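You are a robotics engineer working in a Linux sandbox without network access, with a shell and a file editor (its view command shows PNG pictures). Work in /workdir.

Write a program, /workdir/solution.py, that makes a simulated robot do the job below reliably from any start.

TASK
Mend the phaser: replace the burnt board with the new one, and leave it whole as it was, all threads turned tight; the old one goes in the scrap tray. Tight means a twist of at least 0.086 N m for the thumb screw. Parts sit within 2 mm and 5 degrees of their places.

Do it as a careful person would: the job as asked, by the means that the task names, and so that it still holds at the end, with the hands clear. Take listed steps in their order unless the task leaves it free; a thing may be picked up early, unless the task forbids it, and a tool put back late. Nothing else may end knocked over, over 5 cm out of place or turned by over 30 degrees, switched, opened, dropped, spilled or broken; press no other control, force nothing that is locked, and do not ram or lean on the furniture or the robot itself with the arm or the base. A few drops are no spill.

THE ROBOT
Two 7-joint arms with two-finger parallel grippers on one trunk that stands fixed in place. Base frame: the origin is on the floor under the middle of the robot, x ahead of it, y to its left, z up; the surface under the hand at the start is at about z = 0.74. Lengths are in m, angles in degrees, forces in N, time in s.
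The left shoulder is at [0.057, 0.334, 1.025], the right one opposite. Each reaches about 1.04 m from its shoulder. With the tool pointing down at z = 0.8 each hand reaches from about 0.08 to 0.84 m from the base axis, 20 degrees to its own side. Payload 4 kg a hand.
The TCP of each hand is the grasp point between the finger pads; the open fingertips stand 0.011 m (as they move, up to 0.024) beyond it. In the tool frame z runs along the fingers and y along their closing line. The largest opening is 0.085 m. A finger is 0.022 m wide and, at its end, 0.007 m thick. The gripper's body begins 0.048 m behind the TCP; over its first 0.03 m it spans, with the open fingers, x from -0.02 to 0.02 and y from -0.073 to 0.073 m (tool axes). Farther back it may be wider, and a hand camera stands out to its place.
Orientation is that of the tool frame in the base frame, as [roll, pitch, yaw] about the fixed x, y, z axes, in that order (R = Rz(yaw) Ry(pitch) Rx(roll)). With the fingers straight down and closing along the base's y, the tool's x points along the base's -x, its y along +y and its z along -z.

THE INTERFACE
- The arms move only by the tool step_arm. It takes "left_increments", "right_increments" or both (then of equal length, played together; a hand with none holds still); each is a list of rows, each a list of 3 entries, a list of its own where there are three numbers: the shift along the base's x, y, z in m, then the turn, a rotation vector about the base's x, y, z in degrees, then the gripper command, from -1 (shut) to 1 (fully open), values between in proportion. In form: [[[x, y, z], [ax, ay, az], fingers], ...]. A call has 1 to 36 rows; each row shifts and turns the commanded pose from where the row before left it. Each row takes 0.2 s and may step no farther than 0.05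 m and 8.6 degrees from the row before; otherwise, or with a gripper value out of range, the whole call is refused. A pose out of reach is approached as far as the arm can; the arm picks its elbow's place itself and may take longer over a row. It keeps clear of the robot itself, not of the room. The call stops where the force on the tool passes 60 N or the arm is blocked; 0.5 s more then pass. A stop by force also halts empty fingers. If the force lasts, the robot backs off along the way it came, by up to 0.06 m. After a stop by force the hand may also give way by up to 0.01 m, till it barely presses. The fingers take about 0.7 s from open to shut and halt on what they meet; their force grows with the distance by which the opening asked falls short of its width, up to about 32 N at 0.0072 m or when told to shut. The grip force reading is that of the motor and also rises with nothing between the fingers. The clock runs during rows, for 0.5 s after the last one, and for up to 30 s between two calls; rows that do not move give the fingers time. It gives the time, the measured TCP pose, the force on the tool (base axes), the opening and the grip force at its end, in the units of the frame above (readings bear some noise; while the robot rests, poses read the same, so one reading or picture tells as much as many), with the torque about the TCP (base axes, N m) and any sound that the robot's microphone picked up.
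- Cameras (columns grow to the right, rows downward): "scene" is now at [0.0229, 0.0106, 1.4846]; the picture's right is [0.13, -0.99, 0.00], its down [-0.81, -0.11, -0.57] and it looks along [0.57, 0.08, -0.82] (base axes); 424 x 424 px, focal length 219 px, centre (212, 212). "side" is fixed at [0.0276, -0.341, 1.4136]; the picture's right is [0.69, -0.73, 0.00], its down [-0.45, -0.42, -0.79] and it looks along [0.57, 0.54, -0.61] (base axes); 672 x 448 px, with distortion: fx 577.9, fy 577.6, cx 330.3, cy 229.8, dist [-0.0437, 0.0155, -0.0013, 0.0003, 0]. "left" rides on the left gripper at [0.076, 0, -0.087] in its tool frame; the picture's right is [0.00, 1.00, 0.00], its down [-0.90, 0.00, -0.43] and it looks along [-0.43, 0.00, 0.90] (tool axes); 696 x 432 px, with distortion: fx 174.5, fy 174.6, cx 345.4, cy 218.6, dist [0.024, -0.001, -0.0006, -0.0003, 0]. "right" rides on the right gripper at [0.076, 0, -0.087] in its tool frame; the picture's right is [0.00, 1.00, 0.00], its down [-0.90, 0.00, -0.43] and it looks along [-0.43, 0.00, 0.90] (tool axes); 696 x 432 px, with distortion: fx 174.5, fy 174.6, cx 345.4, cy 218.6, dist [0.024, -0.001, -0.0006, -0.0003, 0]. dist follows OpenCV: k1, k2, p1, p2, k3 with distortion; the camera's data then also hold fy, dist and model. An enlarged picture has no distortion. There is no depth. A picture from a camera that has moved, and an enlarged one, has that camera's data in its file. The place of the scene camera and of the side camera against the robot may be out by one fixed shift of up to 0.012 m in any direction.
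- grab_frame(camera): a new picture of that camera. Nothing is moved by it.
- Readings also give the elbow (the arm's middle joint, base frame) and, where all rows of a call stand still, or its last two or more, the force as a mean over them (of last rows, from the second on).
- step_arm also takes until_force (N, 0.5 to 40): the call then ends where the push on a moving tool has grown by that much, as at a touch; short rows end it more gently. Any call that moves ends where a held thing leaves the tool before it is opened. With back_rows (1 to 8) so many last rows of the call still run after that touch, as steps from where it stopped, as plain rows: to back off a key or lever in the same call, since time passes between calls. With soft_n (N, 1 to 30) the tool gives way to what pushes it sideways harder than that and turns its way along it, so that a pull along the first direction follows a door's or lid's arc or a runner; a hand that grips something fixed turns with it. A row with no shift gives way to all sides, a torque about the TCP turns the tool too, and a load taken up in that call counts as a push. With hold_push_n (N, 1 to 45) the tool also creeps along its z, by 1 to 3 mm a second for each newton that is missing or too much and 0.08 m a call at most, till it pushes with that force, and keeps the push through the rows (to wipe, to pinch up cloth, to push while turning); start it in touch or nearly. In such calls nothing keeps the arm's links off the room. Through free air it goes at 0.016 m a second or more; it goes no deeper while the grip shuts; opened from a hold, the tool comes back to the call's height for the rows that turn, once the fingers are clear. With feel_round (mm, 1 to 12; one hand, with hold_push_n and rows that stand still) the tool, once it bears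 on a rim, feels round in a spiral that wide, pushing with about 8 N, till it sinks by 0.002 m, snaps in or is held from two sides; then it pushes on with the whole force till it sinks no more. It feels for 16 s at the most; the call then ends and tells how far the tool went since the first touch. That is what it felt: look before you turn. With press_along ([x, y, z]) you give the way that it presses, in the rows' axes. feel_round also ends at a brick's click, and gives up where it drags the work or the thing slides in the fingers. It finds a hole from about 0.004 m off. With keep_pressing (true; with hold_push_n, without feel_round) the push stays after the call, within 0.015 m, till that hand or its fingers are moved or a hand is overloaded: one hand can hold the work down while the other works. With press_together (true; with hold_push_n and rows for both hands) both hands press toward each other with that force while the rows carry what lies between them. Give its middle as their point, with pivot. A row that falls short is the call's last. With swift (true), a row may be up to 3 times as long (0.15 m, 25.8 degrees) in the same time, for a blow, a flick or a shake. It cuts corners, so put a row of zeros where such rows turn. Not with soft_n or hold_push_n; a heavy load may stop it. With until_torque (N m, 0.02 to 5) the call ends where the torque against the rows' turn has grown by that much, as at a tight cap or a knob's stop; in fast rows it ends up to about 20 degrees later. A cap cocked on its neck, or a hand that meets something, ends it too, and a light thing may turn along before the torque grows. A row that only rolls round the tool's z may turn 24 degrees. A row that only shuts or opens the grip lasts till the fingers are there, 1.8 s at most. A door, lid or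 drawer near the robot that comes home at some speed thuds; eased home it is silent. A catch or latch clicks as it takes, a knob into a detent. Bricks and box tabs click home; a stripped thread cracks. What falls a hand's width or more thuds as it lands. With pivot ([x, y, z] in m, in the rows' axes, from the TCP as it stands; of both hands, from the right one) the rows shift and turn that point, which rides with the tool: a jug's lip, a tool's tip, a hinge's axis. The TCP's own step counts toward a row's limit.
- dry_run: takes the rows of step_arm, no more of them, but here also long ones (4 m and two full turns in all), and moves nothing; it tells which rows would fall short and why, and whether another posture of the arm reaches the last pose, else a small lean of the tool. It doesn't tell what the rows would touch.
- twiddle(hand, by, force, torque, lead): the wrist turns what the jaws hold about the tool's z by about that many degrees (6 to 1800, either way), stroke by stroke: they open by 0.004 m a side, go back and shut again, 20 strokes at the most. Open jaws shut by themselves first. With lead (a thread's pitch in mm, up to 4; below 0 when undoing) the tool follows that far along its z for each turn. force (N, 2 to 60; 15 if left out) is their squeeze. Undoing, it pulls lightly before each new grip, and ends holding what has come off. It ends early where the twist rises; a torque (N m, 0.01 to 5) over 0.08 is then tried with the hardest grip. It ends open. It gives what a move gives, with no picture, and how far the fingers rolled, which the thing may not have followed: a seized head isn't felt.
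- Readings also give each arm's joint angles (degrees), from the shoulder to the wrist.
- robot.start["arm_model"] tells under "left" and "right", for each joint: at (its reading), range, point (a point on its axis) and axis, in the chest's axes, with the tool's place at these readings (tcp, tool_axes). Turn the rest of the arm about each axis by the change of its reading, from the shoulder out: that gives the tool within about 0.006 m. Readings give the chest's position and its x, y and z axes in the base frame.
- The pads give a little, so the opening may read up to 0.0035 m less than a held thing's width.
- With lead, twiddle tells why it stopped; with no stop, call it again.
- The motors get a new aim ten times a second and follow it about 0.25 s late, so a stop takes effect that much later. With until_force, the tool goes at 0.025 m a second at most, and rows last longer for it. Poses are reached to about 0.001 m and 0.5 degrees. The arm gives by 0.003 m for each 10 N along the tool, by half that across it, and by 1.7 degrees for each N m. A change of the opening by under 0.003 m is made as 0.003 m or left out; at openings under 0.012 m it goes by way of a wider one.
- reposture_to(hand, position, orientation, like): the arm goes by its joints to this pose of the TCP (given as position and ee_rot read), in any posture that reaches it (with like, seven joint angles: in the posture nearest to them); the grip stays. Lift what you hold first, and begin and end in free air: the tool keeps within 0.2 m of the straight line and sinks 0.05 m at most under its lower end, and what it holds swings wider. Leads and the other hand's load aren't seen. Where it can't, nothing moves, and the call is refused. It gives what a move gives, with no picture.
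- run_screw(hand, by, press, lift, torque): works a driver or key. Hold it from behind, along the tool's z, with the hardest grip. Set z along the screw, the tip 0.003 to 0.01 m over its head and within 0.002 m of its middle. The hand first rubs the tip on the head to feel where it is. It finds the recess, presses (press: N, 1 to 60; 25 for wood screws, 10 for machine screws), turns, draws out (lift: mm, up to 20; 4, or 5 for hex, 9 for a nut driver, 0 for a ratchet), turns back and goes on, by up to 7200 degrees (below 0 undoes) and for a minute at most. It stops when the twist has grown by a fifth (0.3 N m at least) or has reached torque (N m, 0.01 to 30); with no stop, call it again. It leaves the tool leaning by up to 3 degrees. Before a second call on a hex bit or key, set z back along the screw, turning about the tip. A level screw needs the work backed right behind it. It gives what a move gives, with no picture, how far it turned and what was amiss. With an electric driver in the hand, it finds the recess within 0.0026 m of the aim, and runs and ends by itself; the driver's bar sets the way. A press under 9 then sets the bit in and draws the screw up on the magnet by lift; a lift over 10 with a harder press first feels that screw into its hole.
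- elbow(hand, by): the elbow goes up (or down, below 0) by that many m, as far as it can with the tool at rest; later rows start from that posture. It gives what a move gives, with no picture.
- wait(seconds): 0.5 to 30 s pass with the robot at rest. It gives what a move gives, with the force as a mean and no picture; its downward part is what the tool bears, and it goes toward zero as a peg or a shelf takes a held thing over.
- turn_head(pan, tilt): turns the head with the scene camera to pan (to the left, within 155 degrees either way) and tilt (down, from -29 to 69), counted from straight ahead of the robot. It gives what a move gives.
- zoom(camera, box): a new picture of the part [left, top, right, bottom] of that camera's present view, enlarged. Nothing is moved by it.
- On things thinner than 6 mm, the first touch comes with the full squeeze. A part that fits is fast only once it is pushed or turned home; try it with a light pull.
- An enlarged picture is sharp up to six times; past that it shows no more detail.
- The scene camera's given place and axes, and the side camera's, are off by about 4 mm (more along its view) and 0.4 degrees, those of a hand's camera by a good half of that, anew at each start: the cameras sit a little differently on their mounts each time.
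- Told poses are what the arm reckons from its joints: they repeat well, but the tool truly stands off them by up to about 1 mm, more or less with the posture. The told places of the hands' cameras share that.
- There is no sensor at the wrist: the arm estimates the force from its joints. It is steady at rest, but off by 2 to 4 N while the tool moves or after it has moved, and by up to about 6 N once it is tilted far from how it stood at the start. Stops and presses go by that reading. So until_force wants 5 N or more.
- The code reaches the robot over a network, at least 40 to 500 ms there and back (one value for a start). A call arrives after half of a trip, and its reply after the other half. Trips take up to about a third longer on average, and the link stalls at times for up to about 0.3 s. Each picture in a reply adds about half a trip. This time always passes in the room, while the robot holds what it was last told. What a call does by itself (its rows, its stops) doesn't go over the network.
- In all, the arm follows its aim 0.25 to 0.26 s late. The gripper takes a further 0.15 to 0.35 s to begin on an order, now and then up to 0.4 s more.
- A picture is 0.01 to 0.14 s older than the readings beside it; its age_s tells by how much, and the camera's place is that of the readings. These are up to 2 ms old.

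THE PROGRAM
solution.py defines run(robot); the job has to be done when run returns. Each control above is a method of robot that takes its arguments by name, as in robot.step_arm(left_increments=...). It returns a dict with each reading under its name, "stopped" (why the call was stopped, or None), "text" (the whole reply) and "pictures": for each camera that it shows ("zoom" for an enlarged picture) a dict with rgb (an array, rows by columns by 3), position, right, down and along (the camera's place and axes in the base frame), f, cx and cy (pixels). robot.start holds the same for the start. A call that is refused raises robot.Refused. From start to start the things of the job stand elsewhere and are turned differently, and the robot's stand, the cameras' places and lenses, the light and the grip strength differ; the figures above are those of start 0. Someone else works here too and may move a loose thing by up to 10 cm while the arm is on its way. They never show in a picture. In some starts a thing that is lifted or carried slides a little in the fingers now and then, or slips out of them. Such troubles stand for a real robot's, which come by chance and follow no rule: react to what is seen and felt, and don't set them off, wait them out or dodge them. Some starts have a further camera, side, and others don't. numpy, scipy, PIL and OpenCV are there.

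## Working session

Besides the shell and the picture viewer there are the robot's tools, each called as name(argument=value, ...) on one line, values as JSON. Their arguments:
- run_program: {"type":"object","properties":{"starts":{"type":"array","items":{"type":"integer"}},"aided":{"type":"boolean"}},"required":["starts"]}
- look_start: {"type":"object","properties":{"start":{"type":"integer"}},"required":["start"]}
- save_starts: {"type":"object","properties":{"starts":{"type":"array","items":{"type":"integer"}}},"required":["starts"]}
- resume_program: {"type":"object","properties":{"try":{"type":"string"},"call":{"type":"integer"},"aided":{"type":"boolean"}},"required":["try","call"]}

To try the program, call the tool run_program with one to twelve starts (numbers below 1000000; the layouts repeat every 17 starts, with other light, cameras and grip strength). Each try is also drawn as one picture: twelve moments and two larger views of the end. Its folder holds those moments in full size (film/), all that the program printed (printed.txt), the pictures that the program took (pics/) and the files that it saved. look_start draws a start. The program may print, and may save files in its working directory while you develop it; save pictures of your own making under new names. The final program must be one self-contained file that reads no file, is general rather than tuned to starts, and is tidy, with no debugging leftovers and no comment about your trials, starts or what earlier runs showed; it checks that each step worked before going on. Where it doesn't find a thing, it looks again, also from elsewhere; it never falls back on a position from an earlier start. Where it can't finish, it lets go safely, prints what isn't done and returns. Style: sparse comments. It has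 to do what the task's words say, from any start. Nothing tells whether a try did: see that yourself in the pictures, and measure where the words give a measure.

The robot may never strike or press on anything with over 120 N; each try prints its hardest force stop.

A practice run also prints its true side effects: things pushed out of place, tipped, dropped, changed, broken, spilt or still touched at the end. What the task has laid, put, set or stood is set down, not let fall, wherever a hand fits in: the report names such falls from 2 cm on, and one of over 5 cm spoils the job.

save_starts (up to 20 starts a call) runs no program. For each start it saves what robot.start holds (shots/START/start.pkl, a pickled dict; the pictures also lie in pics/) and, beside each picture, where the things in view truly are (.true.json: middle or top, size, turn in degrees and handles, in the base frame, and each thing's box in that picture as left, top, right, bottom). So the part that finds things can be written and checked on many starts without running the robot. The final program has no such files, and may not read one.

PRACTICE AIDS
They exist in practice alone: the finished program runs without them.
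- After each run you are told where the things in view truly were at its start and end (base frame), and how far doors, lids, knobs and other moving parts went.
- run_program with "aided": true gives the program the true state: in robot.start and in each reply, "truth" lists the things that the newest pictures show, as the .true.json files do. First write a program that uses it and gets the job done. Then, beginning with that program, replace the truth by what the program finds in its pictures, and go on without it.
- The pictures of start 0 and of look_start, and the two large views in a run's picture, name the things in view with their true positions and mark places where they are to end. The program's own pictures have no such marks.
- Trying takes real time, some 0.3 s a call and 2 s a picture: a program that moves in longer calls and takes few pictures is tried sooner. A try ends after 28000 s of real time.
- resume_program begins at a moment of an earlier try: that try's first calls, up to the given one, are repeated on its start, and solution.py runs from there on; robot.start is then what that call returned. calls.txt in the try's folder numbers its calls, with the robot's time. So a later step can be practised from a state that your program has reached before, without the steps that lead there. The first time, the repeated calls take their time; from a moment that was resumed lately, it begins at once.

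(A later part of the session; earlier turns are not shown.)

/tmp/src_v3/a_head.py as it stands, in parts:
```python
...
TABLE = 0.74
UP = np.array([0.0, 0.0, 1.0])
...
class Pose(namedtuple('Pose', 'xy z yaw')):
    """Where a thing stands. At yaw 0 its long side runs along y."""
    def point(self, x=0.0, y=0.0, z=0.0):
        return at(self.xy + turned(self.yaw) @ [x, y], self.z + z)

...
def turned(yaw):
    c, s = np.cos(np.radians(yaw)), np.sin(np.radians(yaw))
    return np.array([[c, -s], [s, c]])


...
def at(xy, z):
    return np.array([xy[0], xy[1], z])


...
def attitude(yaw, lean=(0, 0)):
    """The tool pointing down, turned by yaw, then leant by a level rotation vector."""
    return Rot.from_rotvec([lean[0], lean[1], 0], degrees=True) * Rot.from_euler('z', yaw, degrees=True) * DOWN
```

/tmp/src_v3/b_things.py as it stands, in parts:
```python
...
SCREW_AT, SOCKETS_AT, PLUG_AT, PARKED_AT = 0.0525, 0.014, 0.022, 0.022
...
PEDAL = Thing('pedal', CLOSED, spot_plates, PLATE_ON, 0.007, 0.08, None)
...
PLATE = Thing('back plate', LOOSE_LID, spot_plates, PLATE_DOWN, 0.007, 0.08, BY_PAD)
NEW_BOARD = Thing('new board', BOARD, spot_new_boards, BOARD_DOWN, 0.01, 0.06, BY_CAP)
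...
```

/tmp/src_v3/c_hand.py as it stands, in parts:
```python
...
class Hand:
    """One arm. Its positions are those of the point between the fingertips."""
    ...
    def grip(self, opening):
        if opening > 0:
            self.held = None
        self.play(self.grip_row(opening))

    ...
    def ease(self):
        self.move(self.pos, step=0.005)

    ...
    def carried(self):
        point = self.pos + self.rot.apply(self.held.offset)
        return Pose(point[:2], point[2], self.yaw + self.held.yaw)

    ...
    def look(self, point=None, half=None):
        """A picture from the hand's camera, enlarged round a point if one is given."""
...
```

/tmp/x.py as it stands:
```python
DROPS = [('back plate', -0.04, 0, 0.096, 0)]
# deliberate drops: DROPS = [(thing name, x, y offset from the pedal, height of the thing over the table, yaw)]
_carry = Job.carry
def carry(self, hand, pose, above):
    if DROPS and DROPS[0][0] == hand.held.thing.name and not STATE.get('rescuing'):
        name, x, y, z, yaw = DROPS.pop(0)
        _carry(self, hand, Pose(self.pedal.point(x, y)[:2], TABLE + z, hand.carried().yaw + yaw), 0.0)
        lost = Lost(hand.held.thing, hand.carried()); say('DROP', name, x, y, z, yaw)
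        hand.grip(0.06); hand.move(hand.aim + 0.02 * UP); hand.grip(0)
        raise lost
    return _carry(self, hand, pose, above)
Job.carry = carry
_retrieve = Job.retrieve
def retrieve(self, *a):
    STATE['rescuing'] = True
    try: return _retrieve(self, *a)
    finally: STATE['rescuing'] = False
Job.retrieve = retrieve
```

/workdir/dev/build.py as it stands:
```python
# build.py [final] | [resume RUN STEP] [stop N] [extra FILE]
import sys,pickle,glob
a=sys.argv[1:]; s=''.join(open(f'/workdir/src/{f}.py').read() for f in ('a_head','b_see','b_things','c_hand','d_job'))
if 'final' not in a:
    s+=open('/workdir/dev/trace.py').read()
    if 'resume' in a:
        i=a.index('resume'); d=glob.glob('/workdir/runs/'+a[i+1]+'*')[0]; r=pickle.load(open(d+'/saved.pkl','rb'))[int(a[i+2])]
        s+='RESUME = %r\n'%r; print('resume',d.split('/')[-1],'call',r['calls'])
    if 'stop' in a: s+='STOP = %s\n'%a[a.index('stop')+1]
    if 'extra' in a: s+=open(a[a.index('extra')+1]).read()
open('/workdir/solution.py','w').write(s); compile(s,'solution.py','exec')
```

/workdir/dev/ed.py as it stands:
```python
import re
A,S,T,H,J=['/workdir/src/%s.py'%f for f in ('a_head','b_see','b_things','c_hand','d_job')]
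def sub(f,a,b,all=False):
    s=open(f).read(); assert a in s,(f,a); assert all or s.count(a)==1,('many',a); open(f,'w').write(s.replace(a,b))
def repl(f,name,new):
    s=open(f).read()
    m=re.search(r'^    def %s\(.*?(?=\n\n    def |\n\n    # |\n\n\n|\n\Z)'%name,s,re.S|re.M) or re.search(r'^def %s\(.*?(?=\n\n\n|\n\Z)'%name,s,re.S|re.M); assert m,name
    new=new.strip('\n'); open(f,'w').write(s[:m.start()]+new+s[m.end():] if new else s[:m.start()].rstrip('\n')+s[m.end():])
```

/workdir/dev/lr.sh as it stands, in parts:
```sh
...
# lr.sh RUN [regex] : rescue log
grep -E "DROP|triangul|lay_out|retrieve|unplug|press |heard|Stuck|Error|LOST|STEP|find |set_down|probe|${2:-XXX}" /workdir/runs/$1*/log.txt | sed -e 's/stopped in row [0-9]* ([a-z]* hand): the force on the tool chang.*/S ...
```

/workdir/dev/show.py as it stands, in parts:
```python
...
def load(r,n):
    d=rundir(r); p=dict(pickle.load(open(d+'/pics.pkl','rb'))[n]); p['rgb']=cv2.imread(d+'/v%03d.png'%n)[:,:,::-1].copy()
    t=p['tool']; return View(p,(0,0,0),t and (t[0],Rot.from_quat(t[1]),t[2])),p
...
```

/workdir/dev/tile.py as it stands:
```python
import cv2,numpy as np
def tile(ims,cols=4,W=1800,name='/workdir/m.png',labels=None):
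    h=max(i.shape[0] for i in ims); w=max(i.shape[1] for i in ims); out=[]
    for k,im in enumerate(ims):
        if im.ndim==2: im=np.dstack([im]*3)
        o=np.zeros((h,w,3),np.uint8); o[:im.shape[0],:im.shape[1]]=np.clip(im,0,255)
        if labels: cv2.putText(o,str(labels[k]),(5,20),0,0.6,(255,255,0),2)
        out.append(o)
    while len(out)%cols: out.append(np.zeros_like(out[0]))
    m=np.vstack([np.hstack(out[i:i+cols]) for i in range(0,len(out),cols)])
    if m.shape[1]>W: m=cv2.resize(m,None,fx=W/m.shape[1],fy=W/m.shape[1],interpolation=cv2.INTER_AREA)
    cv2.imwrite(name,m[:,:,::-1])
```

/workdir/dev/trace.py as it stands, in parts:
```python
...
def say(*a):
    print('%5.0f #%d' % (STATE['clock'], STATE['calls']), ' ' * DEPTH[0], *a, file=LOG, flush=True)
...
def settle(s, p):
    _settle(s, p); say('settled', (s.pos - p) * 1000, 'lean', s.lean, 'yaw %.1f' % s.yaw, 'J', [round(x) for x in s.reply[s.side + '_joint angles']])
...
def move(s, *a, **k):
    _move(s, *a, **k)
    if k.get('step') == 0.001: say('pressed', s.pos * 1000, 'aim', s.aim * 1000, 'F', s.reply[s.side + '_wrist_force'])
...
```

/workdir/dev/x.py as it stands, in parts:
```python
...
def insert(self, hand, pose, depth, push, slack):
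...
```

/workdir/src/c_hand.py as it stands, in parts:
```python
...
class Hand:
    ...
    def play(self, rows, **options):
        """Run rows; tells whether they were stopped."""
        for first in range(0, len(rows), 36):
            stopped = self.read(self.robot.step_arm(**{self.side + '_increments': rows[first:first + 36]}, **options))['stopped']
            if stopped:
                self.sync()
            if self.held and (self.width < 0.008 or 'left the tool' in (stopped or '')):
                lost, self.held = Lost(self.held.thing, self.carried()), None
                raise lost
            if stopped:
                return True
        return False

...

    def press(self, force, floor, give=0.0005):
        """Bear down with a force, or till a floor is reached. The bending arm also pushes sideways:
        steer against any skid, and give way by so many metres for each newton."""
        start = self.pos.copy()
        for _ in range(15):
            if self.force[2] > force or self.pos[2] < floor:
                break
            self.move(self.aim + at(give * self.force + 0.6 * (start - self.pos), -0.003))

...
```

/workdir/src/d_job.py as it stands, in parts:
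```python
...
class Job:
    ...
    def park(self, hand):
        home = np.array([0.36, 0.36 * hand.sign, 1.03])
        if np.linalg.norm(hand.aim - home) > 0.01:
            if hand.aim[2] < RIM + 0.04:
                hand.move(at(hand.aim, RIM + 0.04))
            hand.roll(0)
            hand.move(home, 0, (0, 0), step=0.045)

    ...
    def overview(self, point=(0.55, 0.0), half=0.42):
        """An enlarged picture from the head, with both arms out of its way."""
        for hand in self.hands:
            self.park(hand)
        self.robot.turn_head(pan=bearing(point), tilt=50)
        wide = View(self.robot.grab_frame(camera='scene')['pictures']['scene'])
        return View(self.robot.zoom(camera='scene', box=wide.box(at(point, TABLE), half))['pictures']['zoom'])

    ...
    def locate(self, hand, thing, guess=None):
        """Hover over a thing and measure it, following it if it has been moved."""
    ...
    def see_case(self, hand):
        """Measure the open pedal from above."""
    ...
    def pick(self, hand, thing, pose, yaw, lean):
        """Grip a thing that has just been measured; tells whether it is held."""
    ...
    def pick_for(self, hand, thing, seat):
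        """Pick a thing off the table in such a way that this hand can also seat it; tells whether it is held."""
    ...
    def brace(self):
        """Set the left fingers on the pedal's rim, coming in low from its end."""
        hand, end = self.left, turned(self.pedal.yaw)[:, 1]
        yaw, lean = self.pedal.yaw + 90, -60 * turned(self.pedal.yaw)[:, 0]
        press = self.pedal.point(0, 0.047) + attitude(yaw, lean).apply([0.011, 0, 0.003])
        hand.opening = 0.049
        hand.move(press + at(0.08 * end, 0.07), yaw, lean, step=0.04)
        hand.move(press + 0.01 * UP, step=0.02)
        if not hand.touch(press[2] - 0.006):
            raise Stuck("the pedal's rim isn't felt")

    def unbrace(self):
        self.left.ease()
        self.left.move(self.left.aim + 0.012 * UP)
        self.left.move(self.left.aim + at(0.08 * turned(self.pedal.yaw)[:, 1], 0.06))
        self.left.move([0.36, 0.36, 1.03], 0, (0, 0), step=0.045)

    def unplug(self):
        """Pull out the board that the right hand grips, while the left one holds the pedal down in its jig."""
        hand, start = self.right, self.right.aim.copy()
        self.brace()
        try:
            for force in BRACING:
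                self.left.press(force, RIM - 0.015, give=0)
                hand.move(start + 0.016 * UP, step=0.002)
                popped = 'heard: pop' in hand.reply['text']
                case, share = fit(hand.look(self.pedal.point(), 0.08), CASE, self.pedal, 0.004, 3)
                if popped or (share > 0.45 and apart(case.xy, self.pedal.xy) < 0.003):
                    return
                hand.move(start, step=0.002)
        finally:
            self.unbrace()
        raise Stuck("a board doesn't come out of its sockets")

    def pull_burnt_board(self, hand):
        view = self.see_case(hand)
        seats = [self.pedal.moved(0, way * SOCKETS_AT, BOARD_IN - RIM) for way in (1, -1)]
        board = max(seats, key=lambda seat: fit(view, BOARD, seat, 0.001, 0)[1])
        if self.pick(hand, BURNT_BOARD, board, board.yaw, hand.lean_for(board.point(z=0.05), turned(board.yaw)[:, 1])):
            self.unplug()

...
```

View /workdir/m.png

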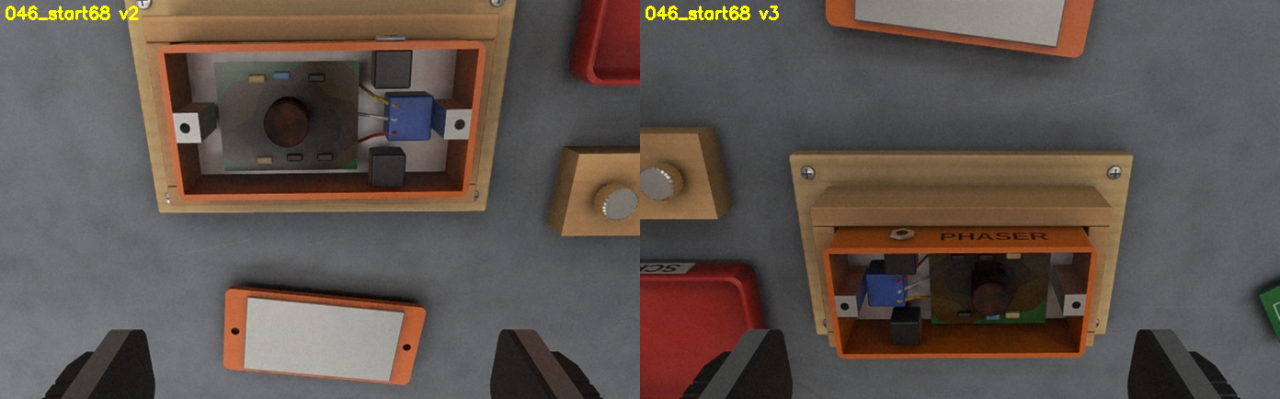

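```bash
cd /workdir && cat > dev/x_survey.py <<'EOF'
# survey of landings: DROPS = [(x, y, height, yaw)] for plate, burnt, new
def survey(job):
    def drop(hand, x, y, z, yaw):
        name = hand.held.thing.name
        job.carry(hand, Pose(job.pedal.point(x, y)[:2], TABLE + z, hand.carried().yaw + yaw), 0.0)
        hand.grip(hand.held.thing.grasp.opening); hand.move(hand.aim + 0.04 * UP); hand.grip(0.085); hand.look(); hand.look(job.pedal.point(x, y, -0.05), 0.14)
        T = [t for t in STATE['truth'] if t['name'] == name]
        if not T: job.overview(); T = [t for t in STATE['truth'] if t['name'] == name]
        print(name, (x, y, z, yaw), '->', [(np.round((np.array(t['centre']) - at(job.pedal.xy, TABLE)) * 1000).tolist(), t['yaw'] + 90, t['tilt']) for t in T], 'v%d' % (len(PICS) - 1))
    hand = job.right; hand.grip(0.085); plate = job.locate(hand, PEDAL)
    job.pick(hand, PLATE, plate, plate.yaw, np.zeros(2)); drop(hand, *DROPS[0])
    job.pull_burnt_board(hand); drop(hand, *DROPS[1])
    hand = job.left; hand.grip(0.05); job.pick_for(hand, NEW_BOARD, job.pedal); drop(hand, *DROPS[2])
    return True
Job.take_plate_off = survey
EOF
cat > dev/mksurvey.sh <<'EOF'
#!/bin/bash
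(echo "DROPS = $1"; cat /workdir/dev/x_survey.py) > /tmp/x.py; python /workdir/dev/build.py resume 045_start68 3 stop 4 extra /tmp/x.py
EOF
chmod +x dev/mksurvey.sh; dev/mksurvey.sh "[(-0.052,0,0.096,0),(0.02,-0.062,0.098,0),(0.0,0.066,0.098,30)]"
```

```text
resume 045_start68 call 84
```

resume_program(try="045_start68", call=84, aided=true)

```text
start 68: the program ran to its end; ended at 399 s after 72 calls; force stops 0; side effects: fp burnt was dropped, not set down; picture: runs/047_start68/film.png
truly, at the start (base frame, m): back plate middle [0.55, 0.04, 0.813], turned -90.0 degrees; new board middle [0.582, 0.253, 0.752], turned 123.0 degrees; thumb screw middle [0.55, 0.093, 0.813], turned -90.0 degrees; thumb screw middle [0.55, -0.013, 0.813], turned -90.0 degrees; scrap top [0.612, -0.143, 0.744], turned -90.0 degrees; pole piece middle [0.532, -0.246, 0.759], turned -90.0 degrees; pole piece middle [0.568, -0.246, 0.759], turned -90.0 degrees; pole piece middle [0.532, -0.278, 0.759], turned -90.0 degrees; pole piece middle [0.568, -0.278, 0.759], turned -90.0 degrees; pole piece middle [0.532, -0.31, 0.759], turned -90.0 degrees; screw block middle [0.505, -0.13, 0.749], turned -90.0 degrees; pole piece middle [0.568, -0.31, 0.759], turned -90.0 degrees; pole block middle [0.55, -0.294, 0.748], turned -90.0 degrees; pole piece middle [0.532, -0.342, 0.759], turned -90.0 degrees; pole piece middle [0.568, -0.342, 0.759], turned -90.0 degrees; scrap tray middle [0.612, -0.143, 0.751], turned -90.0 degrees
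truly, at the end (base frame, m): back plate middle [0.423, 0.029, 0.748], turned -75.0 degrees; new board middle [0.483, 0.287, 0.752], turned -163.0 degrees; thumb screw middle [0.505, -0.107, 0.759], turned 91.0 degrees; thumb screw middle [0.505, -0.152, 0.759], turned 88.0 degrees; burnt board middle [0.581, -0.095, 0.767], turned -100.0 degrees; scrap top [0.612, -0.143, 0.744], turned -90.0 degrees; pole piece middle [0.532, -0.342, 0.759], turned -90.0 degrees; pole piece middle [0.532, -0.31, 0.759], turned -90.0 degrees; bone top nut middle [0.515, 0.451, 0.753], turned 0.0 degrees; pole piece middle [0.532, -0.278, 0.759], turned -90.0 degrees; bush nut middle [0.495, 0.499, 0.752], turned -39.0 degrees; pole piece middle [0.532, -0.246, 0.759], turned -90.0 degrees; pole piece middle [0.568, -0.342, 0.759], turned -90.0 degrees; pole piece middle [0.568, -0.31, 0.759], turned -90.0 degrees; pole block middle [0.55, -0.294, 0.748], turned -90.0 degrees; pole piece middle [0.568, -0.278, 0.759], turned -90.0 degrees
back plate (-0.052, 0, 0.096, 0) -> [([-127.0, -12.0, 8.0], 15.0, 180)] v2
burnt board (0.02, -0.062, 0.098, 0) -> [([31.0, -135.0, 27.0], -10.0, 0)] v6
new board (0.0, 0.066, 0.098, 30) -> [([-67.0, 247.0, 12.0], -73.0, 0)] v10
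ran through at 399 s
```

```bash
cd /workdir && dev/mksurvey.sh "[(-0.064,0,0.096,0),(0.028,-0.078,0.098,0),(0.0,0.08,0.098,30)]"
```

```text
resume 045_start68 call 84
```

resume_program(try="045_start68", call=84, aided=true)

```text
start 68: the program ran to its end; ended at 403 s after 75 calls; force stops 0; side effects: none; picture: runs/048_start68/film.png
truly, at the start (base frame, m): back plate middle [0.55, 0.04, 0.813], turned -90.0 degrees; new board middle [0.582, 0.253, 0.752], turned 123.0 degrees; thumb screw middle [0.55, 0.093, 0.813], turned -90.0 degrees; thumb screw middle [0.55, -0.013, 0.813], turned -90.0 degrees; scrap top [0.612, -0.143, 0.744], turned -90.0 degrees; pole piece middle [0.532, -0.246, 0.759], turned -90.0 degrees; pole piece middle [0.568, -0.246, 0.759], turned -90.0 degrees; pole piece middle [0.532, -0.278, 0.759], turned -90.0 degrees; pole piece middle [0.568, -0.278, 0.759], turned -90.0 degrees; pole piece middle [0.532, -0.31, 0.759], turned -90.0 degrees; screw block middle [0.505, -0.13, 0.749], turned -90.0 degrees; pole piece middle [0.568, -0.31, 0.759], turned -90.0 degrees; pole block middle [0.55, -0.294, 0.748], turned -90.0 degrees; pole piece middle [0.532, -0.342, 0.759], turned -90.0 degrees; pole piece middle [0.568, -0.342, 0.759], turned -90.0 degrees; scrap tray middle [0.612, -0.143, 0.751], turned -90.0 degrees
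truly, at the end (base frame, m): back plate middle [0.412, 0.039, 0.748], turned -106.0 degrees; new board middle [0.54, 0.27, 0.752], turned 136.0 degrees; thumb screw middle [0.505, -0.107, 0.759], turned 91.0 degrees; thumb screw middle [0.505, -0.152, 0.759], turned 88.0 degrees; burnt board middle [0.63, -0.04, 0.752], turned -11.0 degrees; scrap top [0.611, -0.147, 0.744], turned -87.0 degrees; pole piece middle [0.532, -0.342, 0.759], turned -90.0 degrees; pole piece middle [0.532, -0.31, 0.759], turned -90.0 degrees; bone top nut middle [0.515, 0.451, 0.753], turned 0.0 degrees; pole piece middle [0.532, -0.278, 0.759], turned -90.0 degrees; bush nut middle [0.495, 0.499, 0.752], turned -39.0 degrees; pole piece middle [0.532, -0.246, 0.759], turned -90.0 degrees; pole piece middle [0.568, -0.342, 0.759], turned -90.0 degrees; pole piece middle [0.568, -0.31, 0.759], turned -90.0 degrees; pole block middle [0.55, -0.294, 0.748], turned -90.0 degrees; pole piece middle [0.568, -0.278, 0.759], turned -90.0 degrees
back plate (-0.064, 0, 0.096, 0) -> [([-138.0, -2.0, 8.0], -16.0, 180)] v2
burnt board (0.028, -0.078, 0.098, 0) -> [([80.0, -81.0, 12.0], 79.0, 180)] v6
new board (0.0, 0.08, 0.098, 30) -> [([-10.0, 229.0, 12.0], 226.0, 180)] v10
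ran through at 403 s
```

```bash
cd /workdir && dev/mksurvey.sh "[(-0.032,0,0.096,0),(0.014,-0.045,0.098,0),(-0.035,0.06,0.098,-40)]"
```

```text
resume 045_start68 call 84
```

resume_program(try="045_start68", call=84, aided=true)

```text
start 68: the program ran to its end; ended at 405 s after 79 calls; force stops 0; side effects: none; picture: runs/049_start68/film.png
truly, at the start (base frame, m): back plate middle [0.55, 0.04, 0.813], turned -90.0 degrees; new board middle [0.582, 0.253, 0.752], turned 123.0 degrees; thumb screw middle [0.55, 0.093, 0.813], turned -90.0 degrees; thumb screw middle [0.55, -0.013, 0.813], turned -90.0 degrees; scrap top [0.612, -0.143, 0.744], turned -90.0 degrees; pole piece middle [0.532, -0.246, 0.759], turned -90.0 degrees; pole piece middle [0.568, -0.246, 0.759], turned -90.0 degrees; pole piece middle [0.532, -0.278, 0.759], turned -90.0 degrees; pole piece middle [0.568, -0.278, 0.759], turned -90.0 degrees; pole piece middle [0.532, -0.31, 0.759], turned -90.0 degrees; screw block middle [0.505, -0.13, 0.749], turned -90.0 degrees; pole piece middle [0.568, -0.31, 0.759], turned -90.0 degrees; pole block middle [0.55, -0.294, 0.748], turned -90.0 degrees; pole piece middle [0.532, -0.342, 0.759], turned -90.0 degrees; pole piece middle [0.568, -0.342, 0.759], turned -90.0 degrees; scrap tray middle [0.612, -0.143, 0.751], turned -90.0 degrees
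truly, at the end (base frame, m): back plate middle [0.454, 0.018, 0.748], turned -102.0 degrees; new board middle [0.28, 0.205, 0.752], turned 148.0 degrees; thumb screw middle [0.505, -0.107, 0.759], turned 91.0 degrees; thumb screw middle [0.505, -0.152, 0.759], turned 88.0 degrees; burnt board middle [0.564, -0.006, 0.813], turned -90.0 degrees; scrap top [0.612, -0.143, 0.744], turned -90.0 degrees; pole piece middle [0.532, -0.342, 0.759], turned -90.0 degrees; pole piece middle [0.532, -0.31, 0.759], turned -90.0 degrees; bone top nut middle [0.515, 0.451, 0.753], turned 0.0 degrees; pole piece middle [0.532, -0.278, 0.759], turned -90.0 degrees; bush nut middle [0.495, 0.499, 0.752], turned -39.0 degrees; pole piece middle [0.532, -0.246, 0.759], turned -90.0 degrees; pole piece middle [0.568, -0.342, 0.759], turned -90.0 degrees; pole piece middle [0.568, -0.31, 0.759], turned -90.0 degrees; pole block middle [0.55, -0.294, 0.748], turned -90.0 degrees; pole piece middle [0.568, -0.278, 0.759], turned -90.0 degrees
back plate (-0.032, 0, 0.096, 0) -> [([-96.0, -23.0, 8.0], -12.0, 180)] v2
burnt board (0.014, -0.045, 0.098, 0) -> [([14.0, -46.0, 73.0], 0.0, 2)] v6
new board (-0.035, 0.06, 0.098, -40) -> [([-270.0, 165.0, 12.0], 238.0, 0)] v10
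ran through at 405 s
```

```bash
cd /workdir && dev/mksurvey.sh "[(-0.078,0,0.096,0),(0.035,-0.095,0.098,0),(0.0,0.098,0.098,60)]"
```

```text
resume 045_start68 call 84
```

resume_program(try="045_start68", call=84, aided=true)

```text
start 68: the program ran to its end; ended at 418 s after 75 calls; force stops 0; side effects: none; picture: runs/050_start68/film.png
truly, at the start (base frame, m): back plate middle [0.55, 0.04, 0.813], turned -90.0 degrees; new board middle [0.582, 0.253, 0.752], turned 123.0 degrees; thumb screw middle [0.55, 0.093, 0.813], turned -90.0 degrees; thumb screw middle [0.55, -0.013, 0.813], turned -90.0 degrees; scrap top [0.612, -0.143, 0.744], turned -90.0 degrees; pole piece middle [0.532, -0.246, 0.759], turned -90.0 degrees; pole piece middle [0.568, -0.246, 0.759], turned -90.0 degrees; pole piece middle [0.532, -0.278, 0.759], turned -90.0 degrees; pole piece middle [0.568, -0.278, 0.759], turned -90.0 degrees; pole piece middle [0.532, -0.31, 0.759], turned -90.0 degrees; screw block middle [0.505, -0.13, 0.749], turned -90.0 degrees; pole piece middle [0.568, -0.31, 0.759], turned -90.0 degrees; pole block middle [0.55, -0.294, 0.748], turned -90.0 degrees; pole piece middle [0.532, -0.342, 0.759], turned -90.0 degrees; pole piece middle [0.568, -0.342, 0.759], turned -90.0 degrees; scrap tray middle [0.612, -0.143, 0.751], turned -90.0 degrees
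truly, at the end (base frame, m): back plate middle [0.472, 0.037, 0.754], turned -89.0 degrees; new board middle [0.582, 0.253, 0.752], turned 123.0 degrees; thumb screw middle [0.505, -0.107, 0.759], turned 91.0 degrees; thumb screw middle [0.505, -0.152, 0.759], turned 88.0 degrees; burnt board middle [0.558, 0.054, 0.797], turned -91.0 degrees; scrap top [0.612, -0.143, 0.744], turned -90.0 degrees; pole piece middle [0.532, -0.342, 0.759], turned -90.0 degrees; pole piece middle [0.532, -0.31, 0.759], turned -90.0 degrees; pole piece middle [0.532, -0.278, 0.759], turned -90.0 degrees; bone top nut middle [0.515, 0.451, 0.753], turned 0.0 degrees; pole piece middle [0.532, -0.246, 0.759], turned -90.0 degrees; pole piece middle [0.568, -0.342, 0.759], turned -90.0 degrees; pole piece middle [0.568, -0.31, 0.759], turned -90.0 degrees; bush nut middle [0.495, 0.499, 0.752], turned -39.0 degrees; pole block middle [0.55, -0.294, 0.748], turned -90.0 degrees; pole piece middle [0.568, -0.278, 0.759], turned -90.0 degrees
back plate (-0.078, 0, 0.096, 0) -> [([-78.0, -4.0, 14.0], 1.0, 15)] v2
Stopped: the burnt board can't be found. Not done: taking the plate off.
ran through at 418 s
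```

```bash
cd /workdir && sed -e 's/stopped in row [0-9]* ([a-z]* hand): the force on the tool chang.*/STOP/' -e 's/  */ /g' runs/050_start68/log.txt | cut -c1-200 | sed -n '18,75p'
```

```text
 320 #107 fit v3 130 <550.4 54.4 788.5 y0.4> q0.58 from <550.4 54.4 788.5 y0.4>
 320 #107 fit v3 130 <551.3 27.1 788.5 y0.4> q0.33 from <550.6 26.4 788.5 y0.4>
 320 #107 pick R burnt board <550.4 54.4 788.5 y0.4> 0.407 [0.0000 -0.0000]
 325 #110 * r {'until_force': 8} [550. 54.2 791.9] [180.0, 0.2, -179.9] F [-1.0, -1.2, 1.1] w 0.0285 
 329 #114 settled [0.5 0.4 0.1] lean [ 0. -0.] yaw 0.4 J [27, 58, -26, 62, 24, 65, 128]
 331 #115 -> True
 331 #115 unplug 
 331 #115 brace 
 339 #118 * l {'until_force': 6} [550.2 100.1 804. ] [-179.9, -60.0, -89.8] F [-1.0, 0.2, -1.8] w 0.0492 STOP
 346 #123 * l {} [552.3 98.8 803.1] [-175.7, -60.9, -93.2] F [-0.4, 0.7, -1.1] w 0.0456 stopped in row 2 (left hand): the held thing left the tool; the commanded pose is now the measured one
 347 #124 * l {} [554. 98.2 802.8] [-176.6, -61.2, -92.2] F [-2.1, -0.4, -2.0] w 0.0492 stopped in row 3 (left hand): the held thing left the tool; the commanded pose is now the measured one
 350 #127 press l 22 n 9 dpos [ 3.1 -1.2 -6.2] daim [ -4.8 1.4 -21. ] F [10.1 -6.9 23.2]
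 354 #128 * r {} [551. 55.8 809.7] [179.8, 0.2, -179.9] F [-2.5, -0.9, -3.6] w 0.018 stopped in row 10 (left hand): the held thing left the tool; the commanded pose is now the measured one
 354 #128 unbrace 
 363 #132 LOST in unplug (burnt board <550.6 55.7 806.0 y0.1>)
 363 #132 LOST in pull_burnt_board (burnt board <550.6 55.7 806.0 y0.1>)
 363 #132 retrieve burnt board
 363 #132 sight R burnt board
 363 #132 both_sides R <550.6 55.7 770.0 y0.1> 0.16 0
 365 #133 * r {} [550.1 56.7 809.3] [179.8, 0.2, -179.8] F [-1.2, -0.8, -0.9] w 0.0852 heard: pop
 370 #136 T v4 back 472 37 754 y1 t15; new 582 253 752 y213 t0; thumb 505 -107 759 y181 t0; thumb 505 -152 759 y178 t0; burnt 558 54 797 y-1 t45; phaser 550 40 783 y0 t0; screw 505 -130 749 y0 t0
 373 #138 T v5 back 472 37 754 y1 t15; new 582 253 752 y213 t0; thumb 505 -107 759 y181 t0; thumb 505 -152 759 y178 t0; burnt 558 54 797 y-1 t45; phaser 550 40 783 y0 t0; screw 505 -130 749 y0 t0
 373 #138 -> (v4 v5)
 373 #138 triangulate ((v4 v5) burnt board <550.6 55.7 806.0 y0.1>) -> None
 373 #138 find burnt board <550.6 55.7 748.5 y0.1>
 395 #142 T v6 back 472 37 754 y1 t15; new 582 253 752 y213 t0; thumb 505 -107 759 y181 t0; thumb 505 -152 759 y178 t0; burnt 558 54 797 y-1 t45
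 395 #142 spot v6 burnt board <550.6 55.7 748.5 y0.1> 0.45 -> None
 397 #145 T v7 back 472 37 754 y1 t15; new 582 253 752 y213 t0; thumb 505 -107 759 y181 t0; thumb 505 -152 759 y178 t0; burnt 558 54 797 y-1 t45
 397 #145 spot v7 burnt board <550.6 55.7 748.5 y0.1> 0.45 -> None
 399 #148 T v8 back 472 37 754 y1 t15; new 582 253 752 y213 t0; thumb 505 -107 759 y181 t0; thumb 505 -152 759 y178 t0; burnt 558 54 797 y-1 t45
 399 #148 spot v8 burnt board <550.6 55.7 748.5 y0.1> 0.45 -> None
 402 #151 T v9 back 472 37 754 y1 t15; new 582 253 752 y213 t0; thumb 505 -107 759 y181 t0; thumb 505 -152 759 y178 t0; burnt 558 54 797 y-1 t45
 402 #151 spot v9 burnt board <550.6 55.7 748.5 y0.1> 0.45 -> None
 405 #153 T v10 back 472 37 754 y1 t15; new 582 253 752 y213 t0; thumb 505 -107 759 y181 t0; thumb 505 -152 759 y178 t0; burnt 558 54 797 y-1 t45; screw 505 -130 749 y0 t0; phaser 550 40 783 y0 t0
 405 #153 spot v10 burnt board <550.6 55.7 748.5 y0.1> 0.45 -> None
 412 #156 T v11 back 472 37 754 y1 t15; new 582 253 752 y213 t0; thumb 505 -107 759 y181 t0; thumb 505 -152 759 y178 t0; burnt 558 54 797 y-1 t45; phaser 550 40 783 y0 t0
 412 #156 spot v11 burnt board <550.6 55.7 748.5 y0.1> 0.45 -> None
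 416 #157 <run_path>.Stuck: the burnt board can't be found
 416 #157 <run_path>.Stuck: the burnt board can't be found
 416 #157 withdraw 
```

```bash
cd /workdir && python - <<'EOF'
import sys; sys.path.insert(0,'dev')
from ed import *
sub(H,"""'left the tool' in (stopped or '')""","""f'({self.side} hand): the held thing left' in (stopped or '')""")
EOF
grep -h -o "stopped.\{0,40\}the held thing.\{0,30\}" runs/0[2345]*/log.txt | sed 's/row [0-9]*/row N/' | sort | uniq -c
cat > dev/x_brace.py <<'EOF'
def test(job):
    job.right.grip(0.085); job.see_case(job.right); job.park(job.right)
    hand, end = job.left, turned(job.pedal.yaw)[:, 1]
    yaw, lean = job.pedal.yaw + 90, -60 * turned(job.pedal.yaw)[:, 0]
    press = job.pedal.point(0, 0.047) + attitude(yaw, lean).apply([0.011, 0, 0.003])
    hand.opening = 0.049
    hand.move(press + at(0.08 * end, 0.07), yaw, lean, step=0.04)
    hand.move(press + 0.01 * UP, step=0.02)
    for opening, dx in CASES:
        hand.grip(0.03); hand.grip(opening); hand.settle(press + [dx, 0, 0.003]); F0 = hand.force.copy(); r0 = hand.rot; out = []
        for k in range(8):
            hand.move(hand.aim - 0.003 * UP)
            if k % 2: out.append('%s F%s r%s w%.1f' % ((hand.pos - press) * 1000, np.round(hand.force - F0), (hand.rot * r0.inv()).as_rotvec(degrees=True), hand.width * 1000))
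        print(opening, dx, '\n   '.join(out))
        hand.ease(); hand.move(press + 0.01 * UP, yaw, lean)
    job.unbrace(); return True
Job.scrap_burnt_board = test
EOF
(echo "CASES=[(0.049,0),(0.049,0.002),(0.049,-0.002),(0.052,0),(0.046,0)]"; cat dev/x_brace.py) > /tmp/x.py; python dev/build.py resume 045_start68 4 stop 5 extra /tmp/x.py
```

```text
      1 stopped (stopped in row N (left hand): the held thing left the tool; the commanded 
     15 stopped in row N (left hand): the held thing left the tool; the commanded 
     17 stopped in row N (right hand): the held thing left the tool; the commanded 
resume 045_start68 call 104
```

resume_program(try="045_start68", call=104, aided=true)

```text
start 68: the program ran to its end; ended at 444 s after 95 calls; force stops 0; side effects: none; picture: runs/051_start68/film.png
truly, at the start (base frame, m): back plate middle [0.55, 0.04, 0.813], turned -90.0 degrees; new board middle [0.582, 0.253, 0.752], turned 123.0 degrees; thumb screw middle [0.55, 0.093, 0.813], turned -90.0 degrees; thumb screw middle [0.55, -0.013, 0.813], turned -90.0 degrees; scrap top [0.612, -0.143, 0.744], turned -90.0 degrees; pole piece middle [0.532, -0.246, 0.759], turned -90.0 degrees; pole piece middle [0.568, -0.246, 0.759], turned -90.0 degrees; pole piece middle [0.532, -0.278, 0.759], turned -90.0 degrees; pole piece middle [0.568, -0.278, 0.759], turned -90.0 degrees; pole piece middle [0.532, -0.31, 0.759], turned -90.0 degrees; screw block middle [0.505, -0.13, 0.749], turned -90.0 degrees; pole piece middle [0.568, -0.31, 0.759], turned -90.0 degrees; pole block middle [0.55, -0.294, 0.748], turned -90.0 degrees; pole piece middle [0.532, -0.342, 0.759], turned -90.0 degrees; pole piece middle [0.568, -0.342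, 0.759], turned -90.0 degrees; scrap tray middle [0.612, -0.143, 0.751], turned -90.0 degrees
truly, at the end (base frame, m): back plate middle [0.396, 0.043, 0.748], turned -90.0 degrees; new board middle [0.582, 0.253, 0.752], turned 123.0 degrees; thumb screw middle [0.505, -0.107, 0.759], turned 91.0 degrees; thumb screw middle [0.505, -0.152, 0.759], turned 88.0 degrees; burnt board middle [0.55, 0.054, 0.792], turned -90.0 degrees; scrap top [0.612, -0.143, 0.744], turned -90.0 degrees; pole piece middle [0.532, -0.342, 0.759], turned -90.0 degrees; pole piece middle [0.532, -0.31, 0.759], turned -90.0 degrees; bone top nut middle [0.515, 0.451, 0.753], turned 0.0 degrees; pole piece middle [0.532, -0.278, 0.759], turned -90.0 degrees; bush nut middle [0.495, 0.499, 0.752], turned -39.0 degrees; pole piece middle [0.532, -0.246, 0.759], turned -90.0 degrees; pole piece middle [0.568, -0.342, 0.759], turned -90.0 degrees; pole piece middle [0.568, -0.31, 0.759], turned -90.0 degrees; pole block middle [0.55, -0.294, 0.748], turned -90.0 degrees; pole piece middle [0.568, -0.278, 0.759], turned -90.0 degrees
0.049 0 [0.  0.1 0.4] F[-1.  0.  7.] r[-0.2 -0.2 -0. ] w49.2
   [ 0.3 -0.1  0.3] F[-2.  2. 17.] r[-0.6 -0.2 -0.2] w50.1
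   [ 3.8 -1.2 -1.3] F[-0. -0. 25.] r[-0.8 -2.  -0. ] w48.9
   [ 2.3 -2.3 -5.7] F[ 0.  2. 31.] r[-0.9  0.   0.2] w49.5
0.049 0.002 [ 1.8 -0.1  0.2] F[-0.  0.  6.] r[-0.2 -0.3 -0.1] w49.2
   [ 4.5  0.  -0.2] F[ 2.  0. 17.] r[-0.7 -1.1 -0. ] w45.9
   [ 5.6 -1.  -1.3] F[ 2. -0. 24.] r[-1.  -1.7 -0.1] w50.4
   [ 8.2 -2.3 -2.2] F[ 4. -1. 33.] r[-1.4 -2.3 -0. ] w51.3
0.049 -0.002 [-2.1 -0.6  0.1] F[-1.  0.  6.] r[-0.3  0.1 -0.1] w48.9
   [-2.2 -0.5 -0.2] F[-2.  2. 18.] r[-0.7  0.3 -0.1] w49.2
   [-2.  -0.7 -0.3] F[-3.  4. 29.] r[-1.1  0.3 -0.2] w50.1
   [-3.7 -0.7 -0.6] F[-4.  5. 38.] r[-1.5  1.3 -0.7] w46.8
0.052 0 [ 0.5 -0.1  0.1] F[-1.  1.  8.] r[-0.3  0.1 -0.1] w52.5
   [ 0.6 -0.2 -0.1] F[-2.  3. 19.] r[-0.7  0.1 -0.2] w52.8
   [ 2.6  0.  -0.6] F[-2.  3. 28.] r[-0.7 -0.9  0.2] w49.5
   [ 2.9 -0.3 -1.3] F[-2.  5. 38.] r[-1.1 -0.9  0.2] w50.1
0.046 0 [-0.   0.   0.3] F[-1.  0.  6.] r[-0.2 -0.1 -0.1] w46.8
   [ 1.2 -0.4 -1.3] F[-1. -1. 13.] r[-0.9 -0.8  0.2] w45.3
   [ 1.2 -1.2 -5.1] F[ 2. -2. 19.] r[-1.1  0.1  0.2] w46.5
   [ 1.1 -1.4 -5.3] F[-0. -2. 28.] r[-1.4  0.3  0.1] w47.1
ran through at 444 s
```

```bash
cd /workdir && sed -i 's/if k % 2: out/if k in (3,5): out/; s/range(8)/range(6)/' dev/x_brace.py && (echo "CASES=[(o,d) for o in (0.051,0.053,0.055) for d in (0,0.0015,-0.0015)]"; cat dev/x_brace.py) > /tmp/x.py; python dev/build.py resume 045_start68 4 stop 5 extra /tmp/x.py
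```

```text
resume 045_start68 call 104
```

resume_program(try="045_start68", call=104, aided=true)

```text
start 68: the program ran to its end; ended at 496 s after 143 calls; force stops 0; side effects: none; picture: runs/052_start68/film.png
truly, at the start (base frame, m): back plate middle [0.55, 0.04, 0.813], turned -90.0 degrees; new board middle [0.582, 0.253, 0.752], turned 123.0 degrees; thumb screw middle [0.55, 0.093, 0.813], turned -90.0 degrees; thumb screw middle [0.55, -0.013, 0.813], turned -90.0 degrees; scrap top [0.612, -0.143, 0.744], turned -90.0 degrees; pole piece middle [0.532, -0.246, 0.759], turned -90.0 degrees; pole piece middle [0.568, -0.246, 0.759], turned -90.0 degrees; pole piece middle [0.532, -0.278, 0.759], turned -90.0 degrees; pole piece middle [0.568, -0.278, 0.759], turned -90.0 degrees; pole piece middle [0.532, -0.31, 0.759], turned -90.0 degrees; screw block middle [0.505, -0.13, 0.749], turned -90.0 degrees; pole piece middle [0.568, -0.31, 0.759], turned -90.0 degrees; pole block middle [0.55, -0.294, 0.748], turned -90.0 degrees; pole piece middle [0.532, -0.342, 0.759], turned -90.0 degrees; pole piece middle [0.568, -0.342, 0.759], turned -90.0 degrees; scrap tray middle [0.612, -0.143, 0.751], turned -90.0 degrees
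truly, at the end (base frame, m): back plate middle [0.396, 0.043, 0.748], turned -90.0 degrees; new board middle [0.582, 0.253, 0.752], turned 123.0 degrees; thumb screw middle [0.505, -0.107, 0.759], turned 91.0 degrees; thumb screw middle [0.505, -0.152, 0.759], turned 88.0 degrees; burnt board middle [0.551, 0.054, 0.792], turned -90.0 degrees; scrap top [0.612, -0.143, 0.744], turned -90.0 degrees; pole piece middle [0.532, -0.342, 0.759], turned -90.0 degrees; pole piece middle [0.532, -0.31, 0.759], turned -90.0 degrees; pole piece middle [0.532, -0.278, 0.759], turned -90.0 degrees; bone top nut middle [0.515, 0.451, 0.753], turned 0.0 degrees; pole piece middle [0.532, -0.246, 0.759], turned -90.0 degrees; bush nut middle [0.495, 0.499, 0.752], turned -39.0 degrees; pole piece middle [0.568, -0.342, 0.759], turned -90.0 degrees; pole piece middle [0.568, -0.31, 0.759], turned -90.0 degrees; pole block middle [0.55, -0.294, 0.748], turned -90.0 degrees; pole piece middle [0.568, -0.278, 0.759], turned -90.0 degrees
0.051 0 [ 0.6 -0.9 -0. ] F[-2.  2. 18.] r[-0.6 -0.1 -0.2] w51.9
   [ 2.1 -0.9 -0.3] F[-2.  2. 28.] r[-1.2 -1.1 -0.4] w48.9
0.051 0.0015 [ 0.9 -0.   0.1] F[-2.  2. 16.] r[-0.5  0.  -0.1] w51.9
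   [ 6.8 -0.2 -1.5] F[ 3. -0. 23.] r[-0.5 -1.6  0.5] w48.9
0.051 -0.0015 [-1.  -0.5  0. ] F[-1.  1. 17.] r[-0.6 -0.1 -0.1] w51.9
   [-1.3 -0.3  0.1] F[-3.  3. 28.] r[-1.2  0.  -0.5] w48.9
0.053 0 [ 0.1  0.1 -0.2] F[-1.  2. 19.] r[-0.6 -0.1 -0.2] w54.0
   [ 3.4 -0.7 -6.7] F[ 3.  0. 17.] r[-0.4  0.5  0.3] w51.3
0.053 0.0015 [ 2.1 -0.1 -0.9] F[-1.  1. 14.] r[-0.5  0.5 -0.2] w54.3
   [ 3.7  0.6 -6.2] F[ 2.  0. 15.] r[-0.7  0.6  0.1] w50.4
0.053 -0.0015 [-2.9 -0.1 -0.5] F[-5.  2. 17.] r[-0.6 -0.3 -0.4] w50.7
   [-2.9 -2.  -6.4] F[-7.  0. 17.] r[-0.4 -0.9 -0.3] w51.9
0.055 0 [ 1.2 -0.2 -1.8] F[-0.  1. 11.] r[-0.3 -1.   0. ] w55.2
   [-0.3 -1.7 -6.6] F[-2. -0. 14.] r[-0.3 -1.  -0.6] w56.4
0.055 0.0015 [ 2.1 -0.8 -0.8] F[-1.  1. 14.] r[-0.5  0.5 -0.1] w55.2
   [ 1.8 -1.2 -1.2] F[-1.  3. 24.] r[-0.8  0.9 -0.3] w56.1
0.055 -0.0015 [-0.5 -0.7 -1. ] F[-2.  2. 15.] r[-0.4 -0.9 -0. ] w55.5
   [-5.  -3.1 -7.5] F[-4. -2. 13.] r[-0.4 -0.6 -0.4] w57.6
ran through at 496 s
```

```bash
cd /workdir && python - <<'EOF'
import sys; sys.path.insert(0,'dev')
from ed import *
sub(J,'"""Set the left fingers on the pedal\'s rim, coming in low from its end."""','"""Set the shut left fingers on the screw post at the pedal\'s end, coming in low."""')
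sub(J,"self.pedal.point(0, 0.047)","self.pedal.point(0, SCREW_AT - 0.001)")
sub(J,"hand.opening = 0.049","hand.opening = 0")
sub(J,"the pedal's rim isn't felt","the pedal's screw post isn't felt")
sub(J,"RIM - 0.015, give=0)","RIM - 0.015)")
sub(H,"def press(self, force, floor, give=0.0005):","def press(self, force, floor):")
sub(H,"""The bending arm also pushes sideways:
        steer against any skid, and give way by so many metres for each newton.\"\"\"""","""The bending arm also pushes sideways:
        give way to that, and steer against any skid.\"\"\"""")
sub(H,"give * self.force","0.0005 * self.force")
EOF
cat > /tmp/x.py <<'EOF'
_mv = Hand.move
def mv(s, *a, **k):
    _mv(s, *a, **k)
    if k.get('step') == 0.002 and s.side == 'right': say('pulled', s.pos * 1000, s.force, 'L', s.reply['left_position'], s.reply['left_wrist_force'])
Hand.move = mv
EOF
python dev/build.py resume 045_start68 4 stop 5 extra /tmp/x.py
```

```text
resume 045_start68 call 104
```

resume_program(try="045_start68", call=104, aided=true)

```text
start 68: the program ran to its end; ended at 388 s after 42 calls; force stops 0; side effects: none; picture: runs/053_start68/film.png
truly, at the start (base frame, m): back plate middle [0.55, 0.04, 0.813], turned -90.0 degrees; new board middle [0.582, 0.253, 0.752], turned 123.0 degrees; thumb screw middle [0.55, 0.093, 0.813], turned -90.0 degrees; thumb screw middle [0.55, -0.013, 0.813], turned -90.0 degrees; scrap top [0.612, -0.143, 0.744], turned -90.0 degrees; pole piece middle [0.532, -0.246, 0.759], turned -90.0 degrees; pole piece middle [0.568, -0.246, 0.759], turned -90.0 degrees; pole piece middle [0.532, -0.278, 0.759], turned -90.0 degrees; pole piece middle [0.568, -0.278, 0.759], turned -90.0 degrees; pole piece middle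 [0.532, -0.31, 0.759], turned -90.0 degrees; screw block middle [0.505, -0.13, 0.749], turned -90.0 degrees; pole piece middle [0.568, -0.31, 0.759], turned -90.0 degrees; pole block middle [0.55, -0.294, 0.748], turned -90.0 degrees; pole piece middle [0.532, -0.342, 0.759], turned -90.0 degrees; pole piece middle [0.568, -0.342, 0.759], turned -90.0 degrees; scrap tray middle [0.612, -0.143, 0.751], turned -90.0 degrees
truly, at the end (base frame, m): back plate middle [0.396, 0.043, 0.748], turned -90.0 degrees; new board middle [0.582, 0.253, 0.752], turned 123.0 degrees; thumb screw middle [0.505, -0.107, 0.759], turned 91.0 degrees; thumb screw middle [0.505, -0.152, 0.759], turned 88.0 degrees; burnt board middle [0.61, -0.143, 0.756], turned -90.0 degrees; scrap top [0.612, -0.143, 0.744], turned -90.0 degrees; pole piece middle [0.532, -0.342, 0.759], turned -90.0 degrees; pole piece middle [0.532, -0.31, 0.759], turned -90.0 degrees; bone top nut middle [0.515, 0.451, 0.753], turned 0.0 degrees; pole piece middle [0.532, -0.278, 0.759], turned -90.0 degrees; bush nut middle [0.495, 0.499, 0.752], turned -39.0 degrees; pole piece middle [0.532, -0.246, 0.759], turned -90.0 degrees; pole piece middle [0.568, -0.342, 0.759], turned -90.0 degrees; pole piece middle [0.568, -0.31, 0.759], turned -90.0 degrees; pole block middle [0.55, -0.294, 0.748], turned -90.0 degrees; pole piece middle [0.568, -0.278, 0.759], turned -90.0 degrees
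ran through at 388 s
```

```bash
cd /workdir && sed -e 's/stopped in row [0-9]* ([a-z]* hand): the force on the tool chang.*/STOP/' -e 's/  */ /g' runs/053_start68/log.txt | cut -c1-220 | sed -n '/brace/,/unbrace/p'
```

```text
 342 #119 brace 
 351 #122 * l {'until_force': 6} [549.1 103.3 805.3] [-179.8, -59.8, -89.8] F [-0.5, 0.2, -1.1] w 0.0 STOP
 356 #127 press l 22 n 5 dpos [-0. 0.1 -0.1] daim [ -1.3 1. -15. ] F [-2. 2.4 24.9]
 358 #128 * r {} [550.1 53.9 808.4] [179.9, -0.2, -179.6] F [-0.2, -0.8, 0.6] w 0.018 heard: pop
 358 #128 pulled [550. 53.9 808.4] [-0.2 -0.8 0.6] L [0.549, 0.1035, 0.8288] [-2.0, 2.5, 25.0]
 358 #129 T v1 back 396 43 748 y0 t0; new 582 253 752 y213 t0; thumb 505 -107 759 y181 t0; thumb 505 -152 759 y178 t0; burnt 550 54 808 y0 t0; phaser 550 40 783 y0 t0; screw 505 -130 749 y0 t0
 358 #129 fit v1 244 <550.3 40.1 807.5 y0.1> q0.66 from <550.1 39.9 807.5 y0.4>
 358 #129 unbrace 
```

```bash
cd /workdir && python - <<'EOF'
import pickle
for r in ('047','048','049'):
    P=pickle.load(open('runs/%s_start68/pics.pkl'%r,'rb')); print(r,len(P))
EOF
python dev/show.py c2 048_start68 5 6 9 10 046_start68 4 7
```

```text
047 11
048 11
049 11
```

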